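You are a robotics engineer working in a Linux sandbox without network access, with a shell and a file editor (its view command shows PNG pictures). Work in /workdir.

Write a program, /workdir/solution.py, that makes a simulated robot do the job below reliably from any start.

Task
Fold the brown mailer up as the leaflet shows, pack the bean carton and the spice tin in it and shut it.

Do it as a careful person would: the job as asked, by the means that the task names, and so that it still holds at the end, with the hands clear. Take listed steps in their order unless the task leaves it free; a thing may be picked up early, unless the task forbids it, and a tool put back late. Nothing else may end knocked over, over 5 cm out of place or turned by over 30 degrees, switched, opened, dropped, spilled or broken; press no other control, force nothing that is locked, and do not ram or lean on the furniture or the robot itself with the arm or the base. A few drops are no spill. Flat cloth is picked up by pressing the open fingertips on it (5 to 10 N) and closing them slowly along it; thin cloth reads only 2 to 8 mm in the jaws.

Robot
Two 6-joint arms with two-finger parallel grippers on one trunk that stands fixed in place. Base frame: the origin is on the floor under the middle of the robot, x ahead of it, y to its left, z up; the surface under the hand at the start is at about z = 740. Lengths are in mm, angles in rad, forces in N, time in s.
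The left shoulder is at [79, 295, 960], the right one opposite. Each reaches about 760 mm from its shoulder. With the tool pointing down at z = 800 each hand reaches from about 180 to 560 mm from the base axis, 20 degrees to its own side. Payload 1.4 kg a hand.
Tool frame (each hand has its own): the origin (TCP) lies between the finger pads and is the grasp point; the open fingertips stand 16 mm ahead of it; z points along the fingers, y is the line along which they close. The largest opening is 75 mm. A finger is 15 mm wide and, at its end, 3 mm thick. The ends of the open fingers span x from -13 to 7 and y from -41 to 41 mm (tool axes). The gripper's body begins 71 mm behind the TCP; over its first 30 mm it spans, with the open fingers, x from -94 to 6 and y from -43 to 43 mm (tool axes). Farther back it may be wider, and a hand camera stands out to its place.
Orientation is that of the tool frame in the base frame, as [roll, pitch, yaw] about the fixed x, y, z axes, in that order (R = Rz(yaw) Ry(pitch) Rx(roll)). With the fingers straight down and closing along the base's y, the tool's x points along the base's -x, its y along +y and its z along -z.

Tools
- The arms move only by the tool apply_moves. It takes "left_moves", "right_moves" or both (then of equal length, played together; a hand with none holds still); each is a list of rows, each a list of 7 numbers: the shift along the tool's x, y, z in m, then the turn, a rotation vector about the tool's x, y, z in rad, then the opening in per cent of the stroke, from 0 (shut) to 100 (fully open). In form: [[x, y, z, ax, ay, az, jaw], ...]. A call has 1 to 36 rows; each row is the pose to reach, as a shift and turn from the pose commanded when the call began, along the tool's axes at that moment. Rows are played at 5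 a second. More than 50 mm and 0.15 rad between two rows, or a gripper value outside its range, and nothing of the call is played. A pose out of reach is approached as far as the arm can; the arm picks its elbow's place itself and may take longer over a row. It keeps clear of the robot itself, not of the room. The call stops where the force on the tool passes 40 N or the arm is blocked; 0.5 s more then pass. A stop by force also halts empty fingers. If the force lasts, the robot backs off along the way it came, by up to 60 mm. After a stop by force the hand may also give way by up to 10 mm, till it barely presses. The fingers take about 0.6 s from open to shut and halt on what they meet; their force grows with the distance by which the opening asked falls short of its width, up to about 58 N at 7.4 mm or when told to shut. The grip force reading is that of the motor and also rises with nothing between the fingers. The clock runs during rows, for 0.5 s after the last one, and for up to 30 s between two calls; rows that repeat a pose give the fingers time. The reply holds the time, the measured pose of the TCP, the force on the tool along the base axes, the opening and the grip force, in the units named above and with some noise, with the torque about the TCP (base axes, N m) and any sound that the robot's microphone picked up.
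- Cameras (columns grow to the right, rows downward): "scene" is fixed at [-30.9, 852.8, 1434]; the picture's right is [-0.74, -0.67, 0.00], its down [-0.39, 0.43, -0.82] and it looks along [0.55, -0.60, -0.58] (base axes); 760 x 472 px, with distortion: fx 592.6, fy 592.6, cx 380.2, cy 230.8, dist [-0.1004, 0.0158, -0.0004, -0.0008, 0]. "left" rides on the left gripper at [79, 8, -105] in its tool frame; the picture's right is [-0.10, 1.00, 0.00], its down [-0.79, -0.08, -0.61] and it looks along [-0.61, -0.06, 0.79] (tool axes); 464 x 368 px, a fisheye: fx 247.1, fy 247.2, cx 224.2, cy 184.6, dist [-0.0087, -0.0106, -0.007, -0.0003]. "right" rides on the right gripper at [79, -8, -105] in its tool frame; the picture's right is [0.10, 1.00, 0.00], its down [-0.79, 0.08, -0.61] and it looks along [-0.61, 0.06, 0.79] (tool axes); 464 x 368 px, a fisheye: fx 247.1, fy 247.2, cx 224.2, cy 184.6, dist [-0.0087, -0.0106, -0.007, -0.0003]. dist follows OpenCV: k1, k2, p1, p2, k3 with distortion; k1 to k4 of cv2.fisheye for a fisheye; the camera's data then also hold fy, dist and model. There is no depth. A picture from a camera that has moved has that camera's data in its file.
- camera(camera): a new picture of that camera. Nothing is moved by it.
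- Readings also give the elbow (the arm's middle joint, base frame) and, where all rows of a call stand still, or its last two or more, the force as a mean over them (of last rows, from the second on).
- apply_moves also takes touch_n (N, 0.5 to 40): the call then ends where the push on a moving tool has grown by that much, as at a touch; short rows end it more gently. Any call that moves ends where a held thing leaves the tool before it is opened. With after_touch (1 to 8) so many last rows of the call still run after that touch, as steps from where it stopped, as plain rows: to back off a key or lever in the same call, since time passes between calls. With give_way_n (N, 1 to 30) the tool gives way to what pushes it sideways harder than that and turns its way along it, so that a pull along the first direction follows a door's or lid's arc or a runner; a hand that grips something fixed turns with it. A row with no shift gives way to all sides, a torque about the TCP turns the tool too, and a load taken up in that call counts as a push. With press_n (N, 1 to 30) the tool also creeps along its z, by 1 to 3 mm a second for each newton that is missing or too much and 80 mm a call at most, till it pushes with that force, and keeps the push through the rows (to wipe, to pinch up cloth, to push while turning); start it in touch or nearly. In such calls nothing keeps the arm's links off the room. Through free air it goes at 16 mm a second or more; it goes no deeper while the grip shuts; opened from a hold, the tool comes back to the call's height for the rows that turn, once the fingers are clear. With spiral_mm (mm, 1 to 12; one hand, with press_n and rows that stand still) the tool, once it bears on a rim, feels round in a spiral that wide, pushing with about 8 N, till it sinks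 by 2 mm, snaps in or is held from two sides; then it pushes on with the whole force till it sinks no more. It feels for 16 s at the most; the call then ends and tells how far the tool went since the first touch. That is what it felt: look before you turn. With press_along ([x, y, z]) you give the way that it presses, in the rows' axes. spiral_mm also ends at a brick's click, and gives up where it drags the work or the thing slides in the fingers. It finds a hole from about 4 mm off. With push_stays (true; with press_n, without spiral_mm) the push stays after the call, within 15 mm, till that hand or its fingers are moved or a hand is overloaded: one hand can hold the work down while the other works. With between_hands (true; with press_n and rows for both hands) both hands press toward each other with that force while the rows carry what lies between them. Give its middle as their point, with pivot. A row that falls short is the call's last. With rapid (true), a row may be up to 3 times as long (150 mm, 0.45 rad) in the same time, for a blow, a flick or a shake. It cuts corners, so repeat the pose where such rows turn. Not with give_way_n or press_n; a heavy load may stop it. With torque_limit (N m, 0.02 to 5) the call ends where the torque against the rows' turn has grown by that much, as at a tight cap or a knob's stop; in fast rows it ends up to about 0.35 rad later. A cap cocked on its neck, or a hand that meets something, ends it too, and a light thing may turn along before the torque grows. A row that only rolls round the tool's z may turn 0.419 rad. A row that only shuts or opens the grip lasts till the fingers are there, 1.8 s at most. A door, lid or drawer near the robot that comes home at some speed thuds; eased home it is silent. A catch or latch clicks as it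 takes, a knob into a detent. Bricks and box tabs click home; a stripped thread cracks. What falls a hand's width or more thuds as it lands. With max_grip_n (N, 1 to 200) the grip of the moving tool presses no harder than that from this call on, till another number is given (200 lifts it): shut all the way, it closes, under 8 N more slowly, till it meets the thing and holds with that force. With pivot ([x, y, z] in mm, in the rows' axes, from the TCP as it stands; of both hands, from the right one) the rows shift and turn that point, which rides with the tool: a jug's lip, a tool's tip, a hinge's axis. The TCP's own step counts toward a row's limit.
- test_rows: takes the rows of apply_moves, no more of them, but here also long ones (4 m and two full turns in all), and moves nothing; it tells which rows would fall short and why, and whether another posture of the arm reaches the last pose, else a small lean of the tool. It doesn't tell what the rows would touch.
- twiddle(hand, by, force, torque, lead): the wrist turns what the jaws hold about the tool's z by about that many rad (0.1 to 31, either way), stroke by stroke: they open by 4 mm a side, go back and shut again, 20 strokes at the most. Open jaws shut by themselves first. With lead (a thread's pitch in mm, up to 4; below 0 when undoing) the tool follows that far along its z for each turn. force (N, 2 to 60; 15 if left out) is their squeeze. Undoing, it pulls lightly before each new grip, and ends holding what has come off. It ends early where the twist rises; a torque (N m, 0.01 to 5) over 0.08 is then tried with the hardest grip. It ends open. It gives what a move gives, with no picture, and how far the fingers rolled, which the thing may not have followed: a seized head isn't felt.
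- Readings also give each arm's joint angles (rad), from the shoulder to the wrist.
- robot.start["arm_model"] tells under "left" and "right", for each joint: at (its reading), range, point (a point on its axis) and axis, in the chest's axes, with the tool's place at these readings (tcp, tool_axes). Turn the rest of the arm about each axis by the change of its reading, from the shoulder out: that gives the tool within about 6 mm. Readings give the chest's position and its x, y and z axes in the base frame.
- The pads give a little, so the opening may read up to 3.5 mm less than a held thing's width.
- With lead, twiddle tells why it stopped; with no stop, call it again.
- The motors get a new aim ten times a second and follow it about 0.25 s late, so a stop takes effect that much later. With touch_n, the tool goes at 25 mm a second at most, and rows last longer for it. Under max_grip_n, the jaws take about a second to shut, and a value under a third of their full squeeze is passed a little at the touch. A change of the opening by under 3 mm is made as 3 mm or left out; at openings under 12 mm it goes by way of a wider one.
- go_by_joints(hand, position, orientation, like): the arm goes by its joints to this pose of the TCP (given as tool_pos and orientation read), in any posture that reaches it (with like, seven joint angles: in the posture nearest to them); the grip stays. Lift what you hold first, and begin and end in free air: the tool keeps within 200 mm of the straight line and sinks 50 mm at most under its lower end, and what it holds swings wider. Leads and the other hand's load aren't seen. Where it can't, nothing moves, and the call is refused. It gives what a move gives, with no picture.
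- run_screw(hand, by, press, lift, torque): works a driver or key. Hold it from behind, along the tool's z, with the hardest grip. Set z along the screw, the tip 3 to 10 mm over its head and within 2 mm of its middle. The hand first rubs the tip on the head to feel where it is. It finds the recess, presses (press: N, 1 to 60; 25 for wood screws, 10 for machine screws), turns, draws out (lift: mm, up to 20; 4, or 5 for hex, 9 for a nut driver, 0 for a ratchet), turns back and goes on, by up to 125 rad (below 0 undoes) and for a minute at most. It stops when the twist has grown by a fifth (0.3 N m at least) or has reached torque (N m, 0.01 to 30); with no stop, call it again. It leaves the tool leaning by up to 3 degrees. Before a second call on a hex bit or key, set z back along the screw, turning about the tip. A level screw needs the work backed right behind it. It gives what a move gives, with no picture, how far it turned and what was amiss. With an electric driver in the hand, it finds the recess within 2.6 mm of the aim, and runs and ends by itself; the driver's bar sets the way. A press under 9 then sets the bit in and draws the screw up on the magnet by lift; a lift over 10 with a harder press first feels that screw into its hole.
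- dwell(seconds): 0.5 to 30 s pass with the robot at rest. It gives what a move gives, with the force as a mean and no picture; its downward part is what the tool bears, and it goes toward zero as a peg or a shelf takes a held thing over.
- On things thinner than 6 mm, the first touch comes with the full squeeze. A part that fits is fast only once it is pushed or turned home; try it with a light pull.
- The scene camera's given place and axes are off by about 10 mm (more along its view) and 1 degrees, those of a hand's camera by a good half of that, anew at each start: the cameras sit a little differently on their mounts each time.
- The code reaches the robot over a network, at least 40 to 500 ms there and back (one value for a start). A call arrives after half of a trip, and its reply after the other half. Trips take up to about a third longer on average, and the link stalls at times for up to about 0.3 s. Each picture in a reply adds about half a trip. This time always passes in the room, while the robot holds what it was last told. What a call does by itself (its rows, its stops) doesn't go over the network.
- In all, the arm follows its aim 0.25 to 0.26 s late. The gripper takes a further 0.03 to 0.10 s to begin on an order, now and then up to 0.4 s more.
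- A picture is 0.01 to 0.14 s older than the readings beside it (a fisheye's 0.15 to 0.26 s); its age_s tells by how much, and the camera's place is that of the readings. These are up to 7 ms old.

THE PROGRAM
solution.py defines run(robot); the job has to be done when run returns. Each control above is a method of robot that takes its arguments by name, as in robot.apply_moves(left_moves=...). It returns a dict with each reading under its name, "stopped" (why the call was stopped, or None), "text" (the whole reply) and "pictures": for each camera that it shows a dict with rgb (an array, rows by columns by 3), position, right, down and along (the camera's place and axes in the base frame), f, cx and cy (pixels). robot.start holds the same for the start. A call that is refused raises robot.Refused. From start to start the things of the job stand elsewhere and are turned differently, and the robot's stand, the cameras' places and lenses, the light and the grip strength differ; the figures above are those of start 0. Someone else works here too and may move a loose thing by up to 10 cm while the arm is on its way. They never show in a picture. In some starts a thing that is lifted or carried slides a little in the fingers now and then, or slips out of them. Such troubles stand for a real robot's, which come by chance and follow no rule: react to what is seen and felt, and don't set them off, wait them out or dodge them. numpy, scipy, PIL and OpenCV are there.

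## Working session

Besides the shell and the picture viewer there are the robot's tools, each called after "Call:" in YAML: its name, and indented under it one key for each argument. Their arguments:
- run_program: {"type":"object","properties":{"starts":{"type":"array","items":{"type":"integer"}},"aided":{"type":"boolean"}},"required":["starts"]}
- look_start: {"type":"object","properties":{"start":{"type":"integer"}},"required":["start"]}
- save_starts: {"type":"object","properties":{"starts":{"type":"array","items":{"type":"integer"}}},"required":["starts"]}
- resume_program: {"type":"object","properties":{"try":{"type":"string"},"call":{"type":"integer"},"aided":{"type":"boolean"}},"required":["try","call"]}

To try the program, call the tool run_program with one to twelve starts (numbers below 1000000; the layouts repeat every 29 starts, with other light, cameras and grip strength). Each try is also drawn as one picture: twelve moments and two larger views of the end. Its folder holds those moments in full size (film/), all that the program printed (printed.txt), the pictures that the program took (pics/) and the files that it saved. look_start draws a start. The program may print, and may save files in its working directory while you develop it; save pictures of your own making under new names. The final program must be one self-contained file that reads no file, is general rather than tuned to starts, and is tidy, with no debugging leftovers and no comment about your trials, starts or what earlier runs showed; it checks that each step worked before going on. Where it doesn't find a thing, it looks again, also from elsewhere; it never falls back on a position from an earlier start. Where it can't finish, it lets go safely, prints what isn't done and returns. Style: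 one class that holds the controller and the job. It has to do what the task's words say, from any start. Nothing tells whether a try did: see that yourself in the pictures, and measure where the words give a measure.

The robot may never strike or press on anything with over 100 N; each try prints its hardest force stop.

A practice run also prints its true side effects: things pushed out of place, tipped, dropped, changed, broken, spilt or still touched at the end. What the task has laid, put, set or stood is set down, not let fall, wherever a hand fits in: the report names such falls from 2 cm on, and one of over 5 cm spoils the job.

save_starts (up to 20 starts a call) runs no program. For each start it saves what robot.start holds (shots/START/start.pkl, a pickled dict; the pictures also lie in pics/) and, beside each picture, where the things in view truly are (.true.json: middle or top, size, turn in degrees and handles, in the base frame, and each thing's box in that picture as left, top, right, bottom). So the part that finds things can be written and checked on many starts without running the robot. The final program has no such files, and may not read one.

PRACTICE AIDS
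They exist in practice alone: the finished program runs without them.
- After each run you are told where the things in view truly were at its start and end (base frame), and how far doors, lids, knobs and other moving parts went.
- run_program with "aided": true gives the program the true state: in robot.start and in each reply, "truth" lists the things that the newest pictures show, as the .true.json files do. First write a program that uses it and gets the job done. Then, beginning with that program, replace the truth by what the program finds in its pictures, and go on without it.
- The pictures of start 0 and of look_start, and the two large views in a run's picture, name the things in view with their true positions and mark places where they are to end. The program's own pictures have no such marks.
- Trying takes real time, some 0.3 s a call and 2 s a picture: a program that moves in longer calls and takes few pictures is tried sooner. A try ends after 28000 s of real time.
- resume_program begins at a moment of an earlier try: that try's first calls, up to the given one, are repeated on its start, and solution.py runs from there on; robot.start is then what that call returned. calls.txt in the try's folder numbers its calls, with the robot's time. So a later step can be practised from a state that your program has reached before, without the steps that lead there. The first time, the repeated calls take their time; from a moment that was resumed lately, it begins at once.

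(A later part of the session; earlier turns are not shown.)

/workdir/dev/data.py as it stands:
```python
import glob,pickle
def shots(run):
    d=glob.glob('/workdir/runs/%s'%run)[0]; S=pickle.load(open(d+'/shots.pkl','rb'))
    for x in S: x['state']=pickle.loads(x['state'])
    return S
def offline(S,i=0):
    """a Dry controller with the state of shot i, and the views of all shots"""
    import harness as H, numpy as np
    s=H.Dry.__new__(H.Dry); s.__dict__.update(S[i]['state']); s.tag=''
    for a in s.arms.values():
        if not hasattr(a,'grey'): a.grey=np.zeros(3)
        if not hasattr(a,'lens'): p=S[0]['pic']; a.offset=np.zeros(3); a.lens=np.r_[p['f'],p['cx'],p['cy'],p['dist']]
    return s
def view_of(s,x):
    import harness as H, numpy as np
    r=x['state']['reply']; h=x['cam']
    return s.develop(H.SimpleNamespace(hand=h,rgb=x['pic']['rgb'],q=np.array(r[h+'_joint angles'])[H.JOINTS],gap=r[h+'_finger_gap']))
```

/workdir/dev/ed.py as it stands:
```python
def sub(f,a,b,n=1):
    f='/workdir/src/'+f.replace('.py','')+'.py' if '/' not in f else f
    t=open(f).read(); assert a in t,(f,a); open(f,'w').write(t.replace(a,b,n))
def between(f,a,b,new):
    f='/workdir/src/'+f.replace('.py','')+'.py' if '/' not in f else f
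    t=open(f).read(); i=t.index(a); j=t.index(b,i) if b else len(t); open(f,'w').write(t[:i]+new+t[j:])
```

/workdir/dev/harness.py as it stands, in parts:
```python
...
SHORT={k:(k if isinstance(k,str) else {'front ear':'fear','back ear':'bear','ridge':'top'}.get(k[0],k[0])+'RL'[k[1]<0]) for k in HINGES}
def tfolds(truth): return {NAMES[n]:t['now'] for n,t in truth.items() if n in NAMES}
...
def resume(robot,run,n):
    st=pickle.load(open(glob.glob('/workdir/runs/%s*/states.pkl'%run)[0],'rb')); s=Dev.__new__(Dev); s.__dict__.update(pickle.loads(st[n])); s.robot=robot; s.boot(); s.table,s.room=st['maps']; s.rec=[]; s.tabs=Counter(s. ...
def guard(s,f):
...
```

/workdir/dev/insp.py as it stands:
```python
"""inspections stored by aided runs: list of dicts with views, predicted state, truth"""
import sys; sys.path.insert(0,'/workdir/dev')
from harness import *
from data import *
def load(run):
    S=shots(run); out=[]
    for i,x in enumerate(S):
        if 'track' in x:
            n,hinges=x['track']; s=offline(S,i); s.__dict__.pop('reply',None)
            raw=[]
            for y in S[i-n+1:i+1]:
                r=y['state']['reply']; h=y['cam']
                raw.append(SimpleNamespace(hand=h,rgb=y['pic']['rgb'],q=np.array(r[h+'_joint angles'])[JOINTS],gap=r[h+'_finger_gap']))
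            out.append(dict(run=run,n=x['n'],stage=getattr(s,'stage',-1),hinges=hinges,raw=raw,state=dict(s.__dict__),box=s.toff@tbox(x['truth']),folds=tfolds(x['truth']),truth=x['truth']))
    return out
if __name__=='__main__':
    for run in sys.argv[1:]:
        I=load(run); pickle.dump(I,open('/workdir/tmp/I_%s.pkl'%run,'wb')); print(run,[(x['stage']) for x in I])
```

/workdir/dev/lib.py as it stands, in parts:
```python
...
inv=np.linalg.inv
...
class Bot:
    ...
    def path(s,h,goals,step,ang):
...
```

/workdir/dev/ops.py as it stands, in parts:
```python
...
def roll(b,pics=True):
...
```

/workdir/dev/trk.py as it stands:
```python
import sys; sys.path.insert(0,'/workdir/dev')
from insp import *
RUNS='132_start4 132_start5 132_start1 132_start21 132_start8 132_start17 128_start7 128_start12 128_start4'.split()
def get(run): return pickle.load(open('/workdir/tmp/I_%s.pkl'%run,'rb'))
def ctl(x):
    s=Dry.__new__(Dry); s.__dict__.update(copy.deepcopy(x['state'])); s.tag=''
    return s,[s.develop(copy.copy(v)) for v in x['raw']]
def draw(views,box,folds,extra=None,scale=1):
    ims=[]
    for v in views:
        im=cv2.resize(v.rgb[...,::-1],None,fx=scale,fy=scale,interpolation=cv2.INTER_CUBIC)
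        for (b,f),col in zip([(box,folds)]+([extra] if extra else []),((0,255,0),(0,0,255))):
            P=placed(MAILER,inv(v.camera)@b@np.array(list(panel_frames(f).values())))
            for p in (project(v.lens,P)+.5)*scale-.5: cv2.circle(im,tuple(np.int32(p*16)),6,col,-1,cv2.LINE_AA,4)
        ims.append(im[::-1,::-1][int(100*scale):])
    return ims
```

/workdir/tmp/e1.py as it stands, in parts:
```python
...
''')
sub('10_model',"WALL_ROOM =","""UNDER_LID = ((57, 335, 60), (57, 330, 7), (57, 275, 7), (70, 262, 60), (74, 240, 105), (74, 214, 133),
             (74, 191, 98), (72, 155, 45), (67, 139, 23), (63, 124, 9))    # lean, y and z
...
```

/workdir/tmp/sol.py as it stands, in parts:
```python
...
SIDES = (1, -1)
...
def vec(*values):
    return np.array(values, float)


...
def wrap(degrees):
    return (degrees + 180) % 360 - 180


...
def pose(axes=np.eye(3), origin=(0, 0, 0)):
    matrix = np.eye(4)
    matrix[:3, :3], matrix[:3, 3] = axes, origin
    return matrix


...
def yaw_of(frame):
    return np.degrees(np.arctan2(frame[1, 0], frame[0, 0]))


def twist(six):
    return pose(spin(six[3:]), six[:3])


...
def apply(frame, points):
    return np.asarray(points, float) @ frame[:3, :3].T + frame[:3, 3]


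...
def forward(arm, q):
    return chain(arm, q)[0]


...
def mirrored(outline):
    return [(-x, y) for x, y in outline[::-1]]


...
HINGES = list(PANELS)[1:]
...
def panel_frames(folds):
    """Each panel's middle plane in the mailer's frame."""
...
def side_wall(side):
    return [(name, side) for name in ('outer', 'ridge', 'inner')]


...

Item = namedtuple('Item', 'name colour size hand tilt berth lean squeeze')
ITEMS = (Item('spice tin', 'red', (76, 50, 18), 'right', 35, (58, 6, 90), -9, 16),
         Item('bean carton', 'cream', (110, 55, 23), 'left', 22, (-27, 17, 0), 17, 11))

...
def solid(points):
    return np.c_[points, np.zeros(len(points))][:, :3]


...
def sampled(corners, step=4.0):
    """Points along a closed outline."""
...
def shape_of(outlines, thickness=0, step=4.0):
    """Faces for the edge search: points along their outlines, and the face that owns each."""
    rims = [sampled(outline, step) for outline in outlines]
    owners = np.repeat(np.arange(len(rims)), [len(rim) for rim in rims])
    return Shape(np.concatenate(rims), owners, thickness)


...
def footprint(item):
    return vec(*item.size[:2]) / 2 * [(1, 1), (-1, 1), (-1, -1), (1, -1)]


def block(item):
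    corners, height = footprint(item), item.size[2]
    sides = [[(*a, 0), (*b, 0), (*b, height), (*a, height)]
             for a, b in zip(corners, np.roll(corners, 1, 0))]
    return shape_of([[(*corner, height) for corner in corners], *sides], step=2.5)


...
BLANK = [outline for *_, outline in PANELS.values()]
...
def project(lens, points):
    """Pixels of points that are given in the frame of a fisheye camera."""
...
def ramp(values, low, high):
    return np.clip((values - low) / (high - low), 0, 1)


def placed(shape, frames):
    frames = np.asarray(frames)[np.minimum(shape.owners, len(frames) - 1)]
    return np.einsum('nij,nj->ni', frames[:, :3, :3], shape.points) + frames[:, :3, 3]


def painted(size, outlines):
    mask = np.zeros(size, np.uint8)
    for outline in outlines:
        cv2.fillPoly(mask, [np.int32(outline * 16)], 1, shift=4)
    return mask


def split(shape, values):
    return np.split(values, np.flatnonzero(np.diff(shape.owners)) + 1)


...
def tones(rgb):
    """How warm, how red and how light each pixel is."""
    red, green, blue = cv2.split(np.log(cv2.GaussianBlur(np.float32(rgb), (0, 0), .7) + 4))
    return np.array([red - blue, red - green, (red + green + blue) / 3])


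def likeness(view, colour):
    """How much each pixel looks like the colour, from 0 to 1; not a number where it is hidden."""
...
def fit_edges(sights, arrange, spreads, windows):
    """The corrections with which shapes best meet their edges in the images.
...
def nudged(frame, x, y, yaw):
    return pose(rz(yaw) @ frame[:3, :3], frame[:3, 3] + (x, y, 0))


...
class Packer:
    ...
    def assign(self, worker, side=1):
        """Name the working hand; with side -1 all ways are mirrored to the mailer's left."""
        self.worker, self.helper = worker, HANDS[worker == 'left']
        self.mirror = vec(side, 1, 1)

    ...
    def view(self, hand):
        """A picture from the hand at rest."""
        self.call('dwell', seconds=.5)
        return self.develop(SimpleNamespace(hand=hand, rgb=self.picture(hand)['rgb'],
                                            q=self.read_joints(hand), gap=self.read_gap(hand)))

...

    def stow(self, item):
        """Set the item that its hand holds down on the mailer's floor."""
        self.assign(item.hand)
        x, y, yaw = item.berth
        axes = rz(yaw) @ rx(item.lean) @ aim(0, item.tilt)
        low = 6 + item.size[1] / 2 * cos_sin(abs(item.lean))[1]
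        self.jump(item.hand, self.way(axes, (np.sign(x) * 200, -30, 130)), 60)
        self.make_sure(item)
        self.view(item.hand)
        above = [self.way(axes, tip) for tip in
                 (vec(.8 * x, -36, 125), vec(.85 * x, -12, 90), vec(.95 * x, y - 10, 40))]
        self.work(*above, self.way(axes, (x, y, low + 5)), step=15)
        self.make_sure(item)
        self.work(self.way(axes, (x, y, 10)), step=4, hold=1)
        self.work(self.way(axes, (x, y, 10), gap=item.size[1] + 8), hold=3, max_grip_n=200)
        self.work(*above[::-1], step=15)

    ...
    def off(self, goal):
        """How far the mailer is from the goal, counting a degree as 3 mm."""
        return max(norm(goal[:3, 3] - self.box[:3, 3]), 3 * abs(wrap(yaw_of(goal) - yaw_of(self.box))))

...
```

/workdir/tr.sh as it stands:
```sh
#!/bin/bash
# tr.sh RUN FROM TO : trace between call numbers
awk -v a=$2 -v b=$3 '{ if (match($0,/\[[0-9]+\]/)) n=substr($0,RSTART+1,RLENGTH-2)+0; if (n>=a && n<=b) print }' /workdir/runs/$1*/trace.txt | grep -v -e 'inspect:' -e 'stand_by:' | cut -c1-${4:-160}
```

```bash
cd /workdir; cat > src/25_track.py <<'E'
RIMS = shape_of(BLANK, step=9)
CORNER = vec(260, 150)
LABELS = np.max([painted((480, 520), [outline + CORNER]) * number
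                 for number, outline in enumerate(BLANK, 1)], 0)     # the blank's panels, by the mm
LOOPS = np.transpose([np.concatenate([np.roll(part, way) for part in split(RIMS, np.arange(len(RIMS.points)))])
                      for way in (1, -1)])                           # each rim point's neighbours


def clues(view):
    """The view's brown pixels, counted for, its other pixels, counted against, and its edges."""
    brown = np.nan_to_num(2 * likeness(view, 'brown') - 1)
    down, right = np.gradient(view.tones[2])
    slopes = cv2.GaussianBlur(np.dstack([right ** 2, 2 * right * down, down ** 2]), (0, 0), 1)
    return SimpleNamespace(lens=view.lens, inward=inv(view.camera), brown=np.float32(brown),
                           shown=np.pad(~view.hidden & (view.tones[2] > 2.8), 1),
                           slopes=np.pad(slopes, ((1, 1), (1, 1), (0, 0))))


def in_sight(points, frames):
    """Which of the points no panel hides from the camera, all given in the camera's frame."""
    rays = points @ frames[:, :3, :3]
    eyes = inv(frames)[:, None, :3, 3]
    shares = -eyes[..., 2] / (rays[..., 2] + 1e-9)
    hits = np.clip(eyes[..., :2] + shares[..., None] * rays[..., :2] + CORNER + .5, 0, (519, 479)).astype(int)
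    struck = LABELS[hits[..., 1], hits[..., 0]] == np.arange(1, len(frames) + 1)[:, None]
    return ~(struck & (shares > 0) & (shares < .992)).any(0)


def support(clue, frames):
    """How well the mailer, with its panels in these frames, explains a view; in pixels."""
    frames = clue.inward @ frames
    points = placed(RIMS, frames)
    pixels = project(clue.lens, points)
    mask = painted(clue.brown.shape, split(RIMS, pixels))
    area = cv2.mean(clue.brown, mask)[0] * cv2.countNonZero(mask)
    column, row = np.clip(pixels + 1.5, 0, vec(*clue.shown.shape[::-1]) - 1).astype(int).T
    u, v = (pixels[LOOPS[:, 0]] - pixels[LOOPS[:, 1]]).T / 2
    length = np.hypot(u, v) + 1e-9
    crosswise, lengthwise = (np.sqrt(np.abs((clue.slopes[row, column] * np.c_[a * a, a * b, b * b]).sum(1)))
                             for a, b in ((v, -u), (u, v)))
    edges = (ramp((crosswise - lengthwise) / length, 0, P['top']) - P['base']) * length
    return area + P['w'] * edges[clue.shown[row, column] & in_sight(points, frames)].sum()


P = dict(top=.05, base=.3, w=4, prior=3)
AXES = dict(zip(['x', 'y', 'yaw', *HINGES], np.diag([1, 1, .3] + [1] * len(HINGES))))
COUPLED = [('back', 'lid'), ('lid', 'tuck'), *[side_wall(side)[k:k + 2] for side in SIDES for k in (0, 1)]]


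def climb(score, state, moves, sizes):
    """The state after steps of these sizes along the moves, for as long as the score rises."""
    best = score(state)
    for size, move, way in product(sizes, moves, (1, -1)):
        while (value := score(state + way * size * move)) > best:
            best, state = value, state + way * size * move
    return state


def fit_mailer(views, box, folds, hinges):
    """The mailer's pose and folds that best explain the views; the hinges named may be far off."""
    def unpack(state):
        return nudged(box, *state[:3]), dict(zip(HINGES, state[3:]))

    def score(state):
        place, angles = unpack(state)
        frames = place @ np.array(list(panel_frames(angles).values()))
        return (sum(support(clue, frames) for clue in evidence)
                - P['prior'] * np.minimum(np.abs(state - expected)[3:], 40).sum())

    def bent(names, angles):
        new = state.copy()
        new[[3 + HINGES.index(name) for name in names]] = angles
        return new

    evidence = [clues(view) for view in views]
    state = expected = vec(0, 0, 0, *map(folds.get, HINGES))
    shifts = list(AXES.values())[:3]
    state = max((expected + np.dot(change, shifts) for change in product((-70, 0, 70), repeat=3)), key=score)
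    state = climb(score, state, shifts, (24, 12, 6))
    for side in SIDES:
        if ('outer', side) in hinges:
            state = max([state] + [bent(side_wall(side), angles) for angles in
                                   ((0, 0, 0), (45, 10, 0), (50, 40, 65), (90, 90, 90))], key=score)
    moves = shifts + [AXES[name] for name in HINGES] + [AXES[a] - AXES[b] for a, b in COUPLED]
    for sizes in ((6, 3), (3, 1.5, .7)):
        for name in hinges:
            state = max([state] + [bent([name], angle) for angle in range(-30, 125, 5)], key=score)
        state = climb(score, state, moves, sizes)
    return unpack(state)
E
python - <<'E'
import sys; sys.path.insert(0,'/workdir/dev')
from ed import *
sub('/workdir/dev/insp.py',"folds=tfolds(x['truth'])","folds={**s.folds,**tfolds(x['truth'])}")
E
cd tmp; python ../dev/insp.py 132_start4 132_start5 132_start1 132_start21 132_start8 132_start17 128_start7 128_start12 128_start4 >/dev/null
cat > ev.py <<'E'
import os; os.environ['OMP_NUM_THREADS']=os.environ['OPENBLAS_NUM_THREADS']='1'
import sys,time; sys.path.insert(0,'/workdir/dev')
from trk import *
import harness
cv2.setNumThreads(1)
from multiprocessing import Pool
def one(a):
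    run,i=a; x=get(run)[i]; s,V=ctl(x); t=time.time()
    b,f=fit_mailer([V[k] for k in USE],s.box,s.folds,x['hinges'])
    d=np.r_[(b-x['box'])[:2,3],wrap(yaw_of(b)-yaw_of(x['box']))]
    return run,i,x['stage'],d,f,x['folds'],s.folds,time.time()-t,b
USE=[0,1,2,3]
if __name__=='__main__':
    sel=[]; lim=4
    for a in sys.argv[1:]:
        if '=' in a: exec(a)
        elif ':' in a: r,i=a.split(':'); sel+=[(r,int(k)) for k in i.split(',')]
        else: sel+=[(a,i) for i in range(len(get(a)))]
    np.set_printoptions(precision=1,suppress=True)
    R=Pool(2).map(one,sel,1); pickle.dump(R,open('ev.pkl','wb'))
    for run,i,st,d,f,t,p,tm,b in R:
        bad=' '.join('%s %.0f/%.0f(%.0f)'%(SHORT[k],f[k],t[k],p[k]) for k in HINGES if abs(f[k]-t[k])>lim*(2 if 'ear' in k[0] or k[0] in('ridge','inner') else 1))
        if bad or np.abs(d*(1,1,3)).max()>3: print(run[4:],i,'st',st,d,bad)
    D=np.array([r[3] for r in R]); print('pose mean',D.mean(0),'sd',D.std(0),'time %.1f'%np.mean([r[7] for r in R]))
    print(' '.join('%s %.1f±%.1f'%(SHORT[k],np.median(e),np.percentile(np.abs(e-np.median(e)),90)) for k in HINGES for e in [np.array([r[4][k]-r[5][k] for r in R])]))
E
time python ev.py 132_start17 132_start21
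```

```text
start17 1 st 0 [-1.3 -2.4  0.4] wingR 8/0(0)
start17 2 st 1 [-1.  -1.   0.4] front -4/0(0)
start17 3 st 2 [ 0.  -0.7  0.7] front 13/19(18)
start17 4 st 3 [-1.5 -2.6  1. ] tuck -6/-0(1)
start17 5 st 4 [0.  0.7 0.4] fearL 1/-27(0)
start17 6 st 5 [-0.9  1.4  0.4] lid 3/-1(-2) tuck -7/-0(-0)
start17 7 st 6 [-2.  -1.   0.4] tuck 6/-0(-0) wingR 5/0(0) wingL 5/0(0) outerR 8/-0(0) topR -10/0(-0)
start17 8 st 7 [1. 2. 0.] outerR 6/0(-0) innerR -8/-0(-0)
start17 9 st 8 [0. 0. 0.] outerR 6/0(0) topL 2/12(-0)
start17 10 st 9 [-0.2  0.7 -0.1] tuck -5/-0(-0) fearL 79/90(81) innerL 91/100(90)
start17 11 st 10 [ 0.   0.  -0.2] bearL 102/90(90) wingL 5/0(0)
start17 12 st 11 [-0.7  0.   0. ] bearL 103/90(90) wingR 5/0(0)
start17 13 st 12 [-0.6 -0.7  0.5] fearR 102/90(90) fearL 99/90(90) bearR 101/90(90) wingR 5/0(0)
start17 14 st 13 [-0.3 -1.   0. ] fearL 101/90(90) topR 105/90(90) innerR 74/89(89)
start17 15 st 14 [0.5 2.5 0.4] fearL 99/90(90) topR 104/90(90) innerR 81/89(89)
start17 16 st 15 [ 0.2 -0.5  0.8] fearL 98/90(90) topR 106/90(90) innerR 79/89(89)
start17 17 st 16 [ 0.2 -3.   0.7] bearR 98/90(90)
start17 19 st 18 [-2.   1.   0.8] outerL 95/90(90)
start21 1 st 0 [2.9 0.1 0.5] topL 8/0(0)
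start21 3 st 1 [ 2. -1.  0.] wingR 5/0(0)
start21 5 st 3 [ 2.7 -4.1  1.3] 
start21 7 st 5 [ 3.  -0.1 -0. ] tuck -10/1(1)
start21 8 st 6 [ 3.5  1.  -0.2] lid -7/-2(-2) wingL 4/0(0)
start21 9 st 7 [ 2.   0.8 -0.1] outerR 7/0(0) topR -9/-0(-0)
start21 10 st 8 [ 3.  -1.   0.2] tuck -4/1(1) outerL 10/4(5) topL 2/11(0)
start21 11 st 9 [4.5 1.  0.1] back 89/82(89) lid -11/-2(-2) topL 65/33(90) innerL 42/72(90)
start21 12 st 9 [ 6.  -0.  -0.7] back 88/84(89) lid -9/-2(-2) tuck 8/1(1) fearL 93/83(82) wingL 11/0(0) topL 71/43(90) innerL 46/72(90)
start21 13 st 9 [ 4.   0.3 -0.7] back 89/85(89) lid -8/-2(-2) fearL 94/83(83) wingL 7/0(0)
pose mean [ 0.9 -0.3  0.3] sd [2.  1.4 0.4] time 3.2
front -0.2±3.0 back 0.0±3.0 lid 0.0±4.5 tuck 0.0±5.7 fearR 0.8±6.5 fearL 3.0±7.7 bearR 1.5±6.8 bearL 1.4±5.0 wingR 1.5±4.4 wingL 1.4±4.8 outerR 0.1±5.2 outerL 0.0±2.8 topR 0.4±10.1 topL 0.0±8.7 innerR 0.1±8.1 innerL -0.7±6.5
real	0m57.508s
user	1m49.204s
sys	0m0.982s
```

```bash
cd /workdir; python - <<'E'
import sys; sys.path.insert(0,'/workdir/dev')
from ed import *
sub('25_track',"""    def score(state):
        place, angles = unpack(state)
        frames = place @ np.array(list(panel_frames(angles).values()))
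        return (sum(support(clue, frames) for clue in evidence)
""","""    def framed(state):
        place, angles = unpack(state)
        return place @ np.array(list(panel_frames(angles).values()))

    def arrange(change):
        frames = framed(state + change)
        return [(clue.lens, clue.inward @ frames) for clue in evidence]

    def score(state):
        frames = framed(state)
        return (sum(support(clue, frames) for clue in evidence)
""")
sub('25_track',"""    return unpack(state)
""","""    change, agreed = fit_edges([(likeness(view, 'brown'), MAILER) for view in views], arrange,
                               np.r_[5, 5, 2, [P['spread']] * len(HINGES)], (8, 5, 3, 3))
    return unpack(state + change)
""")
sub('25_track',"prior=3)","prior=3, spread=5)")
E
cd tmp; time python ev.py 132_start17 132_start21 132_start4
```

```text
start17 2 st 1 [-3.  -0.4  0.6] 
start17 3 st 2 [-1.5 -1.6  0.8] tuck 6/1(0)
start17 5 st 4 [-1.  -0.8  0.4] fearL 4/-27(0)
start17 8 st 7 [-0.6  0.7  0.4] fearL 89/81(84)
start17 10 st 9 [ 0.1  0.8 -0.2] innerL 91/100(90)
start17 11 st 10 [ 0.   0.7 -0.4] bearL 101/90(90)
start17 12 st 11 [-0.1 -1.  -0.3] bearL 102/90(90)
start17 13 st 12 [-0.6  0.1  0.4] fearR 101/90(90) fearL 98/90(90) bearR 101/90(90)
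start17 14 st 13 [ 0.1 -0.   0. ] fearL 100/90(90) topR 102/90(90) innerR 74/89(89)
start17 15 st 14 [0.4 1.6 0.7] fearL 98/90(90) topR 103/90(90)
start17 16 st 15 [ 0.1 -0.3  0.5] topR 105/90(90) innerR 80/89(89)
start17 17 st 16 [0.4 0.1 0.7] bearR 98/90(90)
start17 19 st 18 [-1.   0.4  0.2] lid 81/87(88)
start21 1 st 0 [0.8 0.1 0.6] topL 9/0(0)
start21 5 st 3 [3.1 1.  0.6] 
start21 6 st 4 [3.2 1.3 0.5] 
start21 10 st 8 [ 3.1 -0.4  0.1] 
start21 11 st 9 [ 2.8 -0.   0.3] lid -6/-2(-2) topL 58/33(90) innerL 46/72(90)
start21 12 st 9 [ 3.8 -0.8 -0.1] fearL 93/83(82) wingL 6/0(0) topL 63/43(90) innerL 49/72(90)
start21 13 st 9 [ 2.4 -1.3  0. ] lid -6/-2(-2) fearL 94/83(83)
start4 0 st 0 [ 0.2 -1.6 -0.1] topR -12/-0(0) innerR 13/-0(0)
start4 1 st 0 [-0.2 -1.3 -0.2] topL -9/-0(-0) innerL 11/-0(-0)
start4 4 st 3 [ 1.5 -0.3  0.2] topL -15/-0(-0) innerL 13/-0(-0)
start4 6 st 5 [ 1.8 -1.8  0.3] topR -8/0(0) innerR 10/0(-0)
start4 11 st 9 [ 1.5 -1.7 -0.1] fearL 72/90(81) bearL 105/90(92) topL 89/79(90) innerL 90/100(90)
start4 12 st 10 [ 1.1 -2.9 -0.2] innerL 112/100(100)
start4 13 st 11 [ 1.1 -2.1 -0.1] fearR 98/90(84) fearL 107/90(90) bearR 102/90(88) bearL 104/90(90) innerL 110/101(100)
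start4 14 st 12 [ 1.6 -1.4  0.4] lid -7/-3(-3) fearR 100/90(90) fearL 102/90(90) bearR 101/90(90) bearL 99/90(90) innerR 73/89(89)
start4 15 st 13 [ 1.2 -1.1  0.7] fearL 105/90(90) bearL 100/90(90)
start4 16 st 14 [ 1.2 -1.1  0.7] fearL 101/90(90) bearL 100/90(90) topR 82/90(90) innerR 101/89(89)
start4 17 st 14 [ 0.8 -1.5  0.7] fearL 104/90(90) bearL 100/90(90) topR 73/90(90) innerR 103/89(89)
start4 18 st 14 [ 1.3 -1.6  0.6] fearR 98/90(90) fearL 106/90(90) bearL 99/90(90)
pose mean [ 0.7 -0.6  0.3] sd [1.5 1.  0.3] time 3.1
front -0.3±1.9 back 1.1±1.7 lid -1.3±2.5 tuck 0.6±1.9 fearR 1.1±6.0 fearL 2.1±12.2 bearR 1.1±6.4 bearL 0.4±10.0 wingR 0.1±2.5 wingL 0.6±2.1 outerR 0.4±1.6 outerL -0.6±2.3 topR -0.0±8.6 topL -0.2±8.4 innerR 1.6±9.7 innerL 0.7±10.3
real	1m23.063s
user	2m42.334s
sys	0m0.958s
```

```bash
cd /workdir/tmp; cat > ov.py <<'E'
import sys; sys.path.insert(0,'/workdir/dev')
from trk import *
R={(r[0],r[1]):r for r in pickle.load(open('ev.pkl','rb'))}
rows=[]
for a in sys.argv[1:]:
    run,i=a.split(':'); x=get(run)[int(i)]; s,V=ctl(x); r=R[run,int(i)]
    ims=draw(V,x['box'],x['folds'],(r[8],r[4]),2)
    c=[]
    for v,im in zip(V,ims):
        p=project(v.lens,placed(MAILER,inv(v.camera)@x['box']@np.array(list(panel_frames(x['folds']).values()))))
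        m=(vec(464,368)-(p.min(0)+p.max(0))/2)*2-(0,200); x0=int(np.clip(m[0]-230,0,928-460)); y0=int(np.clip(m[1]-190,0,536-380)); c.append(im[y0:y0+380,x0:x0+460])
    rows.append(np.hstack(c))
cv2.imwrite('m.png',np.vstack(rows))
E
python ov.py 132_start17:19 132_start21:11; cd ..; ./tr.sh 132_start17 825 863 150 | grep -v '^     !'
```

```text
[825] track | 
== 18 shut the lid [825]
[827] shut_lid:1501 r(3 50 219.6) F(2 -3 -2) g60.5/0 | 
[828] shut_lid:1502 r(3 45 191.2) F(-1 4 0) g60.5/0 | tuck=76
[829] shut_lid:1504 r(2 25 177.3) F(-1 4 2) g54.5/0 | lid=13 tuck=83
[830] shut_lid:1504 r(3 6 157.1) F(1 -0 2) g44.5/0 | lid=21 tuck=98
[831] shut_lid:1504 r(1 -5 140.4) F(-1 2 3) g34.0/1 | lid=32 tuck=110
[832] shut_lid:1507 r(2 -12 131.1) F(-0 1 4) g34.2/2 | lid=38
[833] shut_lid:1507 r(2 -19 119.1) F(-1 1 4) g37.0/1 | wingR=88 lid=45 tuck=112
[834] shut_lid:1507 r(2 -23 109.4) F(1 -1 5) g37.2/2 | 415 -8 741 -88 lid=51
[835] shut_lid:1507 r(1 -26 99.0) F(0 -1 5) g40.5/2 | 418 -7 741 -88 lid=57 tuck=108
[836] shut_lid:1507 r(2 -27 91.5) F(-0 -2 5) g41.2/2 | 419 -7 741 -88 lid=62
[837] shut_lid:1507 r(1 -28 83.9) F(-0 -2 4) g44.5/1 | 420 -7 741 -88 lid=66 tuck=105
[838] shut_lid:1509 r(2 -49 84.3) F(-2 4 2) g70.0/1 | 409 -9 741 -87 lid=62
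[839] shut_lid:1509 r(3 -53 75.2) F(1 -0 5) g70.0/0 | 407 -9 741 -87 lid=69
[840] shut_lid:1509 r(3 -56 66.5) F(1 1 4) g70.0/1 | lid=76 wingL=89 tuck=100
[841] shut_lid:1509 r(3 -57 60.3) F(-0 0 3) g70.0/0 | lid=81 tuck=98
[842] shut_lid:1509 r(3 -58 53.8) F(-1 1 4) g70.0/0 | lid=85 tuck=94
[843] shut_lid:1509 r(3 -58 52.2) F(1 0 5) g70.0/1 | 
[844] shut_lid:1510 r(5 -58 62.1) F(0 0 -2) g70.0/0 | 
[845] shut_lid:1511 r(4 -48 96.4) F(0 -0 -2) g70.0/0 | 
[863] track | 
[863] end | 407 -9 741 -87 innerR=89 topR=90 outerR=90 fearR=90 bearR=90 wingR=89 front=89 back=91 fearL=90 outerL=90 lid=87 bearL=90 innerL=100 topL=
```

View /workdir/tmp/m.png

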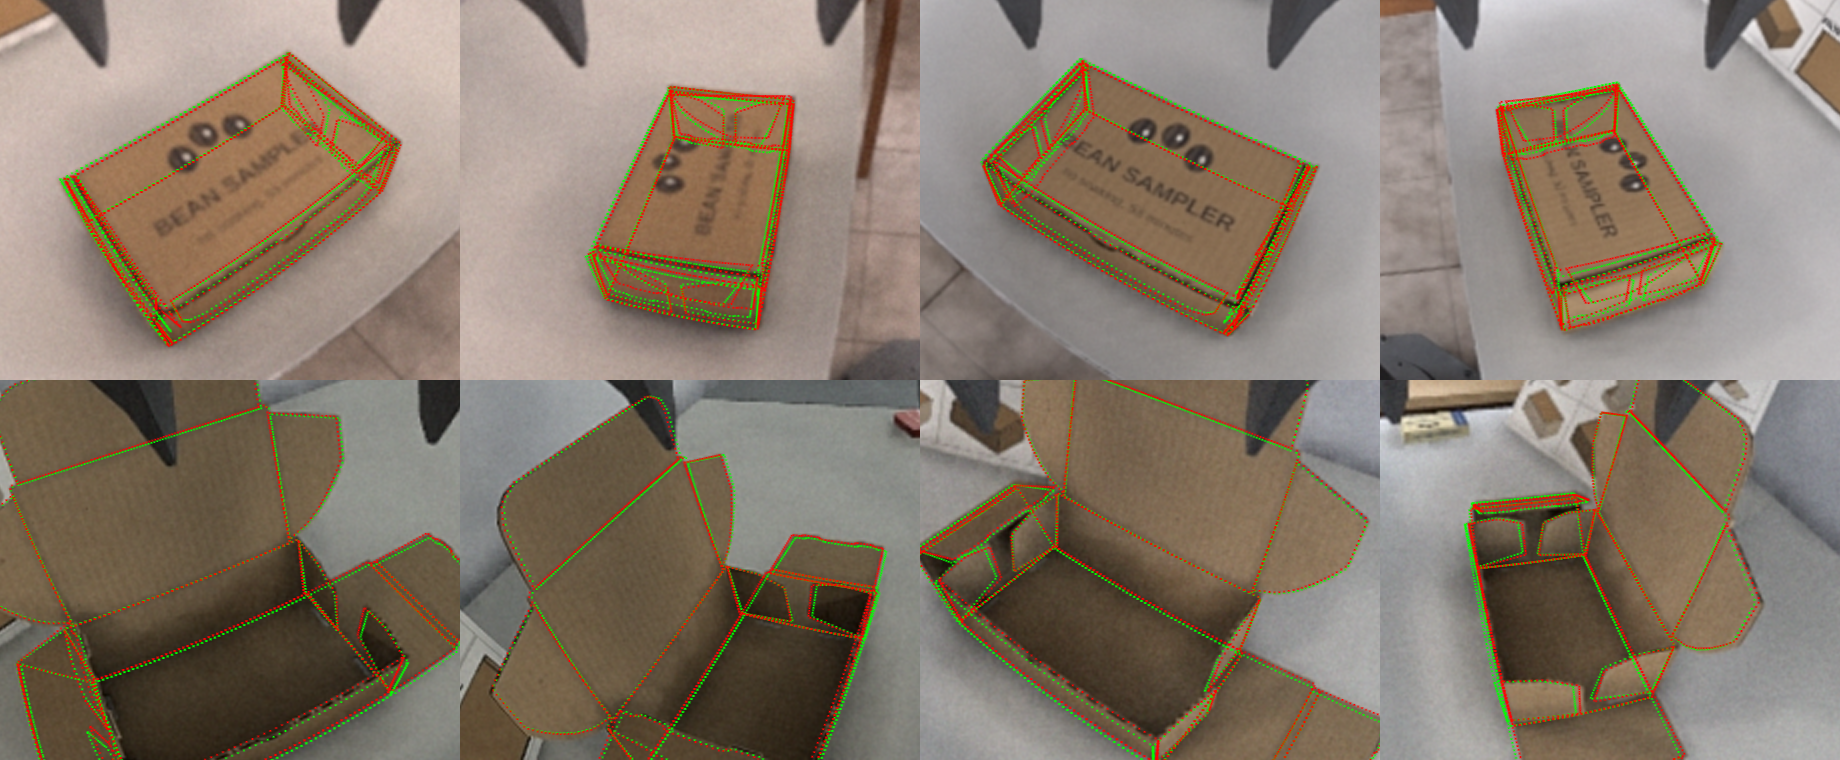

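```bash
cd /workdir/tmp; cat > a.py <<'E'
import sys; sys.path.insert(0,'/workdir/dev')
from trk import *
from collections import defaultdict
D=defaultdict(lambda:defaultdict(list))
for run in RUNS:
    for x in get(run):
        for k in HINGES:
            p=x['state']['folds'][k]; t=x['folds'][k]
            D[x['stage']][k].append((p,t))
for st in sorted(D):
    print(st,'; '.join('%s %s'%(SHORT[k],' '.join('%.0f>%.0f'%pt for pt in v if abs(pt[0]-pt[1])>2)) for k,v in D[st].items() if max(abs(p-t) for p,t in v)>2)[:520])
E
python a.py
```

```text
0 
1 lid 6>9 6>3 6>14 6>10 6>10 6>4 6>13 6>11
2 back 32>35; lid 20>25 20>25 20>24 20>25 20>25 20>24 20>24 20>25
3 back 86>84; lid 0>-4 0>-3 0>-2; tuck 1>-1 1>-1 1>-1 1>-1; bearR 0>-12 0>-12 0>-11 0>-10 0>-13 0>-10 0>-13 0>-12; bearL 0>-12 0>-12 0>-11 0>-10 0>-13 0>-10 0>-13 0>-12
4 front 86>89 86>88 86>89 86>88 86>91 86>89; fearR 0>-28 0>-28 0>-29 0>-29 0>-32 0>-27 0>-30 0>-18; fearL 0>-28 0>-28 0>-29 0>-29 0>-32 0>-27 0>-30 0>-18
5 back 85>82 84>81 86>83 84>81 85>83 85>75
6 front 88>84 88>84 88>85 89>85 87>83 88>84 86>81; back 82>76 82>78 81>77 83>78 81>77 83>79; fearR 84>82 84>81; bearR 84>88 84>89 84>93 84>91 84>88 84>88 84>89
7 front 85>82 83>80; fearL 84>81 84>80 84>82 84>81 84>80; bearL 84>92 84>92 84>89 84>93 84>89 84>93 84>93
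8 outerL 5>2 5>2 5>3 5>2 5>0; topL 0>14 0>14 0>11 0>14 -0>12 0>13 0>16
9 front 89>82 89>85 89>85; back 89>82 89>84 89>85; fearL 81>90 80>90 84>90 81>90 80>90 82>90; bearL 92>90 92>90 93>90 93>90 93>90; outerL 90>51 90>51 90>51; topL 90>79 90>78 90>33 90>43 90>49 90>78 90>79 90>84; innerL 90>100 90>101 90>72 90>72 90>66 90>101 90>100 90>96
10 outerR 5>1 5>1 5>1 5>1 5>90; topR 0>15 -0>12 -0>11 0>13 -0>11 -0>10
11 fearR 84>90 82>90 84>90 84>90 82>90 84>90; bearR 87>90; outerR 4>90; topR 90>86 10>81; topL 84>81; innerR 90>94 -1>99; innerL 96>98
12 lid 4>1
13 
14 
15 lid 6>4
16 tuck 78>73 78>36 78>37 78>6; wingR 100>86 100>86 100>103 100>103; wingL 100>104 100>104 100>104 100>104
17 wingR 92>86; wingL 92>87
18 tuck 90>93; wingR 86>89
```

```bash
cd /workdir/tmp; cat > a.py <<'E'
import sys; sys.path.insert(0,'/workdir/dev')
from trk import *
np.set_printoptions(precision=2,suppress=True)
ims=[]
for run in RUNS:
    for x in get(run):
        if x['stage'] in (11,13,14) :
            s,V=ctl(x); o=[]
            for item in ITEMS:
                r=[]
                for v in V:
                    rim=apply(inv(v.camera)@x['box'],sampled([(90,57,66),(-90,57,66),(-90,-57,66),(90,-57,66)],10))
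                    m=painted(v.hidden.shape,[project(v.lens,rim)])>0
                    top=apply(inv(v.camera)@x['box'],solid(footprint(item))+23*UP)
                    A=cv2.contourArea(np.float32(project(v.lens,top)))
                    warm,red,light=v.tones
                    L=likeness(v,item.colour)
                    r.append(np.nansum(L[m]>.6)/A)
                    if item.colour=='cream': r.append(((warm<-.05)&m&~v.hidden).sum()/A)
                o.append(np.array(r))
            t=x['truth']; ins=[norm(vec(*t[i.name]['centre'][:2])-x['box'][:2,3])<90 for i in ITEMS]
            print(run[4:],x['stage'],ins[0]*1,o[0],ins[1]*1,o[1][::2],o[1][1::2])
ims=[]
for run in RUNS:
    S=shots(run)
    for x in S:
        r=x['state']['reply']
        if 40<r[x['cam']+'_finger_gap']<60: ims.append(x['pic']['rgb'][::-1,::-1,::-1])
print(len(ims)); ims=ims[:8]+[ims[0]*0]*(8-len(ims[:8]))
cv2.imwrite('m.png',np.vstack([np.hstack(ims[:4]),np.hstack(ims[4:8])]))
E
python a.py
```

```text
start4 11 0 [0.   0.01 0.   0.  ] 0 [0. 0. 0. 0.] [0. 0. 0. 0.]
start4 13 1 [1.07 1.19 1.2  0.97] 0 [0. 0. 0. 0.] [0. 0. 0. 0.]
start4 14 1 [1.06 1.24 1.2  0.93] 0 [0. 0. 0. 0.] [0. 0. 0. 0.]
start4 14 1 [1.07 1.16 1.2  0.94] 0 [0. 0. 0. 0.] [0. 0. 0. 0.]
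start4 14 1 [1.08 1.12 1.19 0.94] 0 [0. 0. 0. 0.] [0. 0. 0. 0.]
start5 11 0 [0. 0. 0. 0.] 0 [0. 0. 0. 0.] [0. 0. 0. 0.]
start5 13 1 [1.02 1.12 1.15 0.88] 0 [0. 0. 0. 0.] [0. 0. 0. 0.]
start5 14 1 [1.   1.13 1.16 0.91] 0 [0. 0. 0. 0.] [0. 0. 0. 0.]
start5 14 1 [1.02 1.12 1.16 0.92] 0 [0. 0. 0. 0.] [0. 0. 0. 0.]
start5 14 1 [1.   1.09 1.18 0.93] 0 [0. 0. 0. 0.] [0. 0. 0. 0.]
start8 11 0 [0. 0. 0. 0.] 0 [0. 0. 0. 0.] [0. 0. 0. 0.]
start8 13 1 [1.03 1.17 1.15 0.93] 0 [0. 0. 0. 0.] [0. 0. 0. 0.]
start8 14 1 [1.05 1.18 1.14 0.93] 0 [0. 0. 0. 0.] [0. 0. 0. 0.]
start8 14 1 [1.04 1.18 1.15 0.96] 0 [0. 0. 0. 0.] [0. 0. 0. 0.]
start8 14 1 [1.05 1.15 1.15 0.92] 0 [0. 0. 0. 0.] [0. 0. 0. 0.]
start17 11 0 [0.   0.01 0.   0.  ] 0 [0. 0. 0. 0.] [0. 0. 0. 0.]
start17 13 1 [1.09 1.19 1.18 0.81] 0 [0. 0. 0. 0.] [0. 0. 0. 0.]
start17 14 1 [1.04 1.07 1.2  0.85] 1 [0.47 0.66 0.73 0.73] [0.15 0.12 0.19 0.2 ]
start7 11 0 [0. 0. 0. 0.] 0 [0. 0. 0. 0.] [0. 0. 0. 0.]
start7 13 1 [1.04 1.12 1.22 0.91] 0 [0. 0. 0. 0.] [0. 0. 0. 0.]
start7 14 1 [0.98 0.88 1.21 0.91] 1 [0.45 0.65 0.53 0.6 ] [0.18 0.07 0.13 0.1 ]
start12 11 0 [0. 0. 0. 0.] 0 [0. 0. 0. 0.] [0. 0. 0. 0.]
7
```

View /workdir/tmp/m.png

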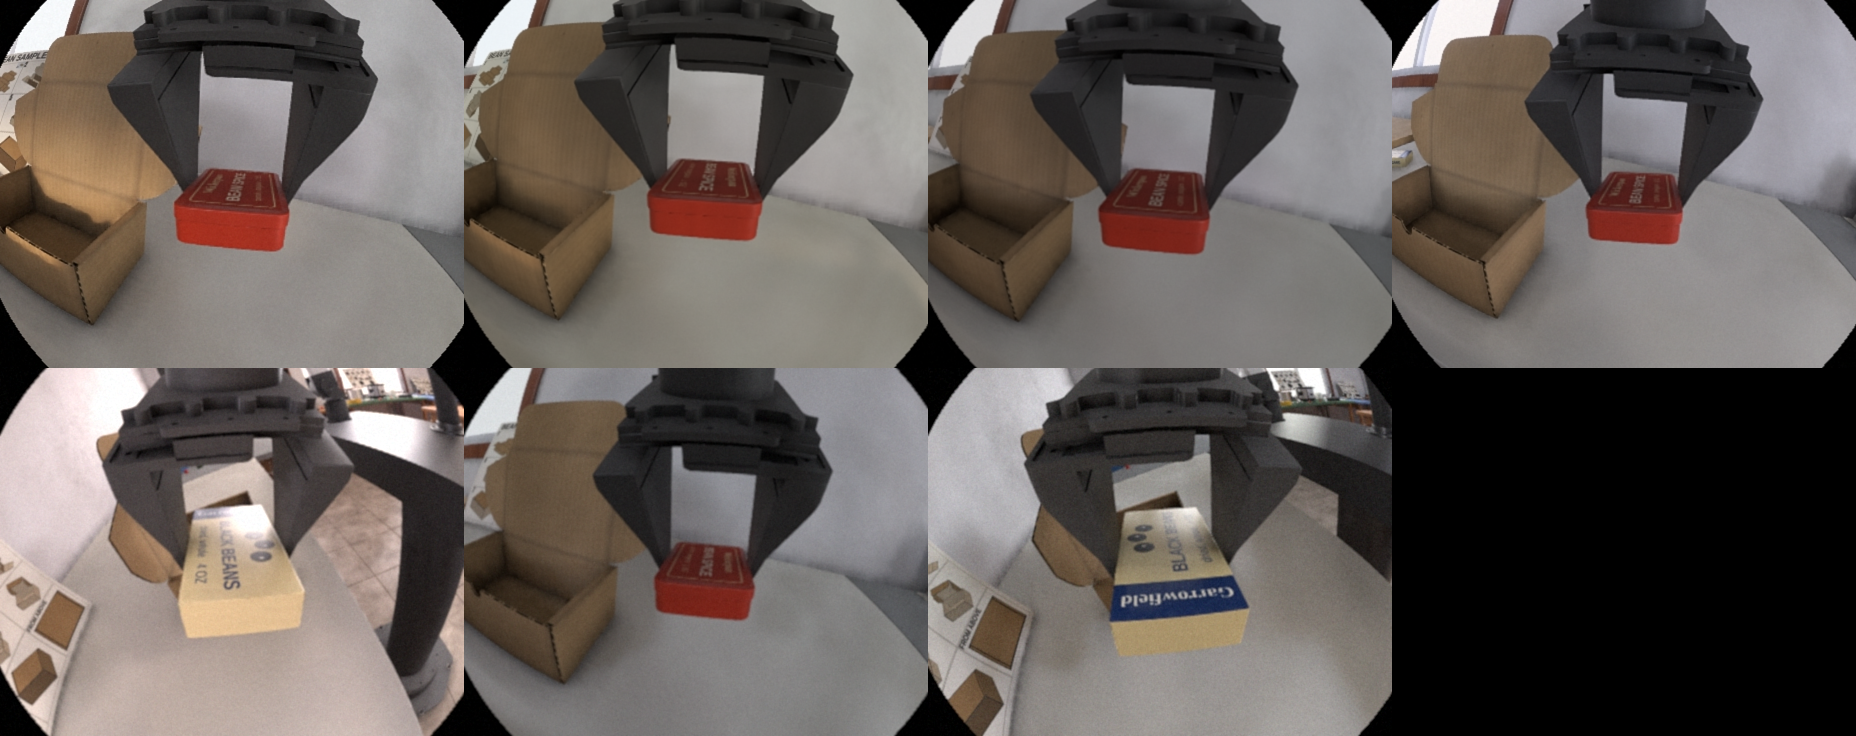

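```bash
cd /workdir; python - <<'E'
import sys; sys.path.insert(0,'/workdir/dev')
from ed import *
sub('60_close','''    def stow(self, item):
        """Set the item that its hand holds down on the mailer's floor."""
        self.assign(item.hand)
        x, y, yaw = item.berth
''','''    def overhang(self, item):
        """How far the held item's middle lies ahead of the fingertips, as the hand's camera sees it."""
        view, grip = self.view(item.hand), aim(0, item.tilt)
        held = inv(pose(grip, 3 * UP - grip @ TIP) @ self.arms[item.hand].mount)
        change, agreed = fit_edges([(likeness(view, item.colour), block(item))],
                                   lambda change: [(view.lens, [held @ twist(change)])],
                                   vec(10, 1, 3, .08, .1, .02), (40, 24, 12, 6, 4))
        self.last = change, agreed
        return change[0] if agreed > .25 else 0

    def stow(self, item):
        """Set the item that its hand holds down on the mailer's floor."""
        self.assign(item.hand)
        x, y, yaw = item.berth
''')
sub('60_close','''        self.view(item.hand)
        above''','''        x, y, _ = vec(x, y, 0) - rz(yaw)[:, 0] * self.overhang(item)
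        above''')
E
cd tmp; cat > a.py <<'E'
import sys; sys.path.insert(0,'/workdir/dev')
from trk import *
np.set_printoptions(precision=2,suppress=True)
for run in RUNS:
    S=shots(run)
    for i,x in enumerate(S):
        r=x['state']['reply']; h=x['cam']
        if 40<r[h+'_finger_gap']<60:
            s=offline(S,i); v=view_of(s,x); s.view=lambda h:v; item=ITEMS[h=='left']
            o=s.overhang(item); T=pose(origin=s.arms[h].shift)@forward(s.arms[h],v.q+s.arms[h].bias)
            c=apply(inv(T)@s.toff,vec(*x['truth'][item.name]['centre']))-TIP
            print(run,item.name,*s.last,'true',aim(0,item.tilt)@c)
E
python a.py
```

```text
132_start4 spice tin [ 3.06  0.63 -4.01 -0.    0.01 -0.01] 0.6944444444444444 true [-6.46  0.38  8.74]
132_start5 spice tin [10.95  1.01 -0.66 -0.01 -0.04  0.01] 0.8695652173913043 true [1.38 2.91 8.67]
132_start8 spice tin [ 6.42  0.72 -3.53 -0.01 -0.04 -0.  ] 0.7547169811320755 true [-3.67  0.23 11.13]
132_start17 spice tin [10.27  0.11 -5.32 -0.03 -0.02 -0.01] 0.8061224489795918 true [ 1.75 -1.52 11.15]
132_start17 bean carton [ 6.28 -0.09  1.53  0.    0.    0.  ] 0.5620437956204379 true [ 5.4  -1.64  8.29]
128_start7 spice tin [ 7.04  0.44 -3.98  0.02 -0.01 -0.  ] 0.8061224489795918 true [-4.58 -1.93  3.72]
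128_start7 bean carton [ 3.81 -0.4  -4.75 -0.01  0.15  0.  ] 0.3680555555555556 true [ 4.75  0.88 12.2 ]
```

```bash
cd /workdir; python - <<'E'
import sys; sys.path.insert(0,'/workdir/dev')
from ed import *
sub('20_sight','''    return vec(*item.size[:2]) / 2 * [(1, 1), (-1, 1), (-1, -1), (1, -1)]
''','''    """The item's outline from above, with its corners cut off."""
    x, y, cut = item.size[0] / 2, item.size[1] / 2, item.corner
    half = [(x - cut, -y), (x, cut - y), (x, y - cut), (x - cut, y)]
    return np.array(half + mirrored(half))
''')
sub('10_model',"'name colour size hand","'name colour size corner hand")
sub('10_model',"(76, 50, 18), 'right'","(76, 50, 18), 5, 'right'")
sub('10_model',"(110, 55, 23), 'left'","(110, 55, 23), .5, 'left'")
sub('10_model',"Item = namedtuple('Item', 'name colour size corner hand tilt berth lean squeeze')","Item = namedtuple('Item', 'name colour size corner hand tilt berth lean squeeze')")
E
cd tmp; cat > ../dev/compat.py <<'E'
import pickle,io
def loads(b,H):
    """states pickled with an older Item"""
    class U(pickle.Unpickler):
        def find_class(s,m,n):
            if n=='Item':
                class I(tuple):
                    def __new__(c,*a): return next(i for i in H.ITEMS if i.name==a[0])
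                return I
            return super().find_class(m,n)
    return U(io.BytesIO(b)).load()
E
cd ..; sed -i "s/for x in S: x\['state'\]=pickle.loads(x\['state'\])/import compat,harness\n    for x in S: x['state']=compat.loads(x['state'],harness)/" dev/data.py
sed -i "s/s.__dict__.update(pickle.loads(st\[n\]))/s.__dict__.update(__import__('compat').loads(st[n],sys.modules[__name__]))/" dev/harness.py
cd tmp; python a.py;  python ../dev/insp.py 132_start4 132_start5 132_start1 132_start21 132_start8 132_start17 128_start7 128_start12 128_start4 >/dev/null
```

```text
132_start4 spice tin [-1.62  0.58 -2.12 -0.01  0.03 -0.  ] 0.84375 true [-6.46  0.38  8.74]
132_start5 spice tin [ 5.19  0.64  1.41 -0.01 -0.01 -0.  ] 0.9302325581395349 true [1.38 2.91 8.67]
132_start8 spice tin [ 1.42  0.62 -1.51 -0.01 -0.01 -0.01] 0.9285714285714286 true [-3.67  0.23 11.13]
132_start17 spice tin [ 5.24  0.32 -3.32 -0.04  0.   -0.01] 0.9444444444444444 true [ 1.75 -1.52 11.15]
132_start17 bean carton [ 5.99 -0.1   3.97  0.01 -0.04  0.  ] 0.6106870229007634 true [ 5.4  -1.64  8.29]
128_start7 spice tin [ 1.53  0.39 -1.66  0.02  0.01 -0.  ] 0.9222222222222223 true [-4.58 -1.93  3.72]
128_start7 bean carton [ 3.11 -0.48 -4.27 -0.01  0.16 -0.  ] 0.3941176470588235 true [ 4.75  0.88 12.2 ]
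```

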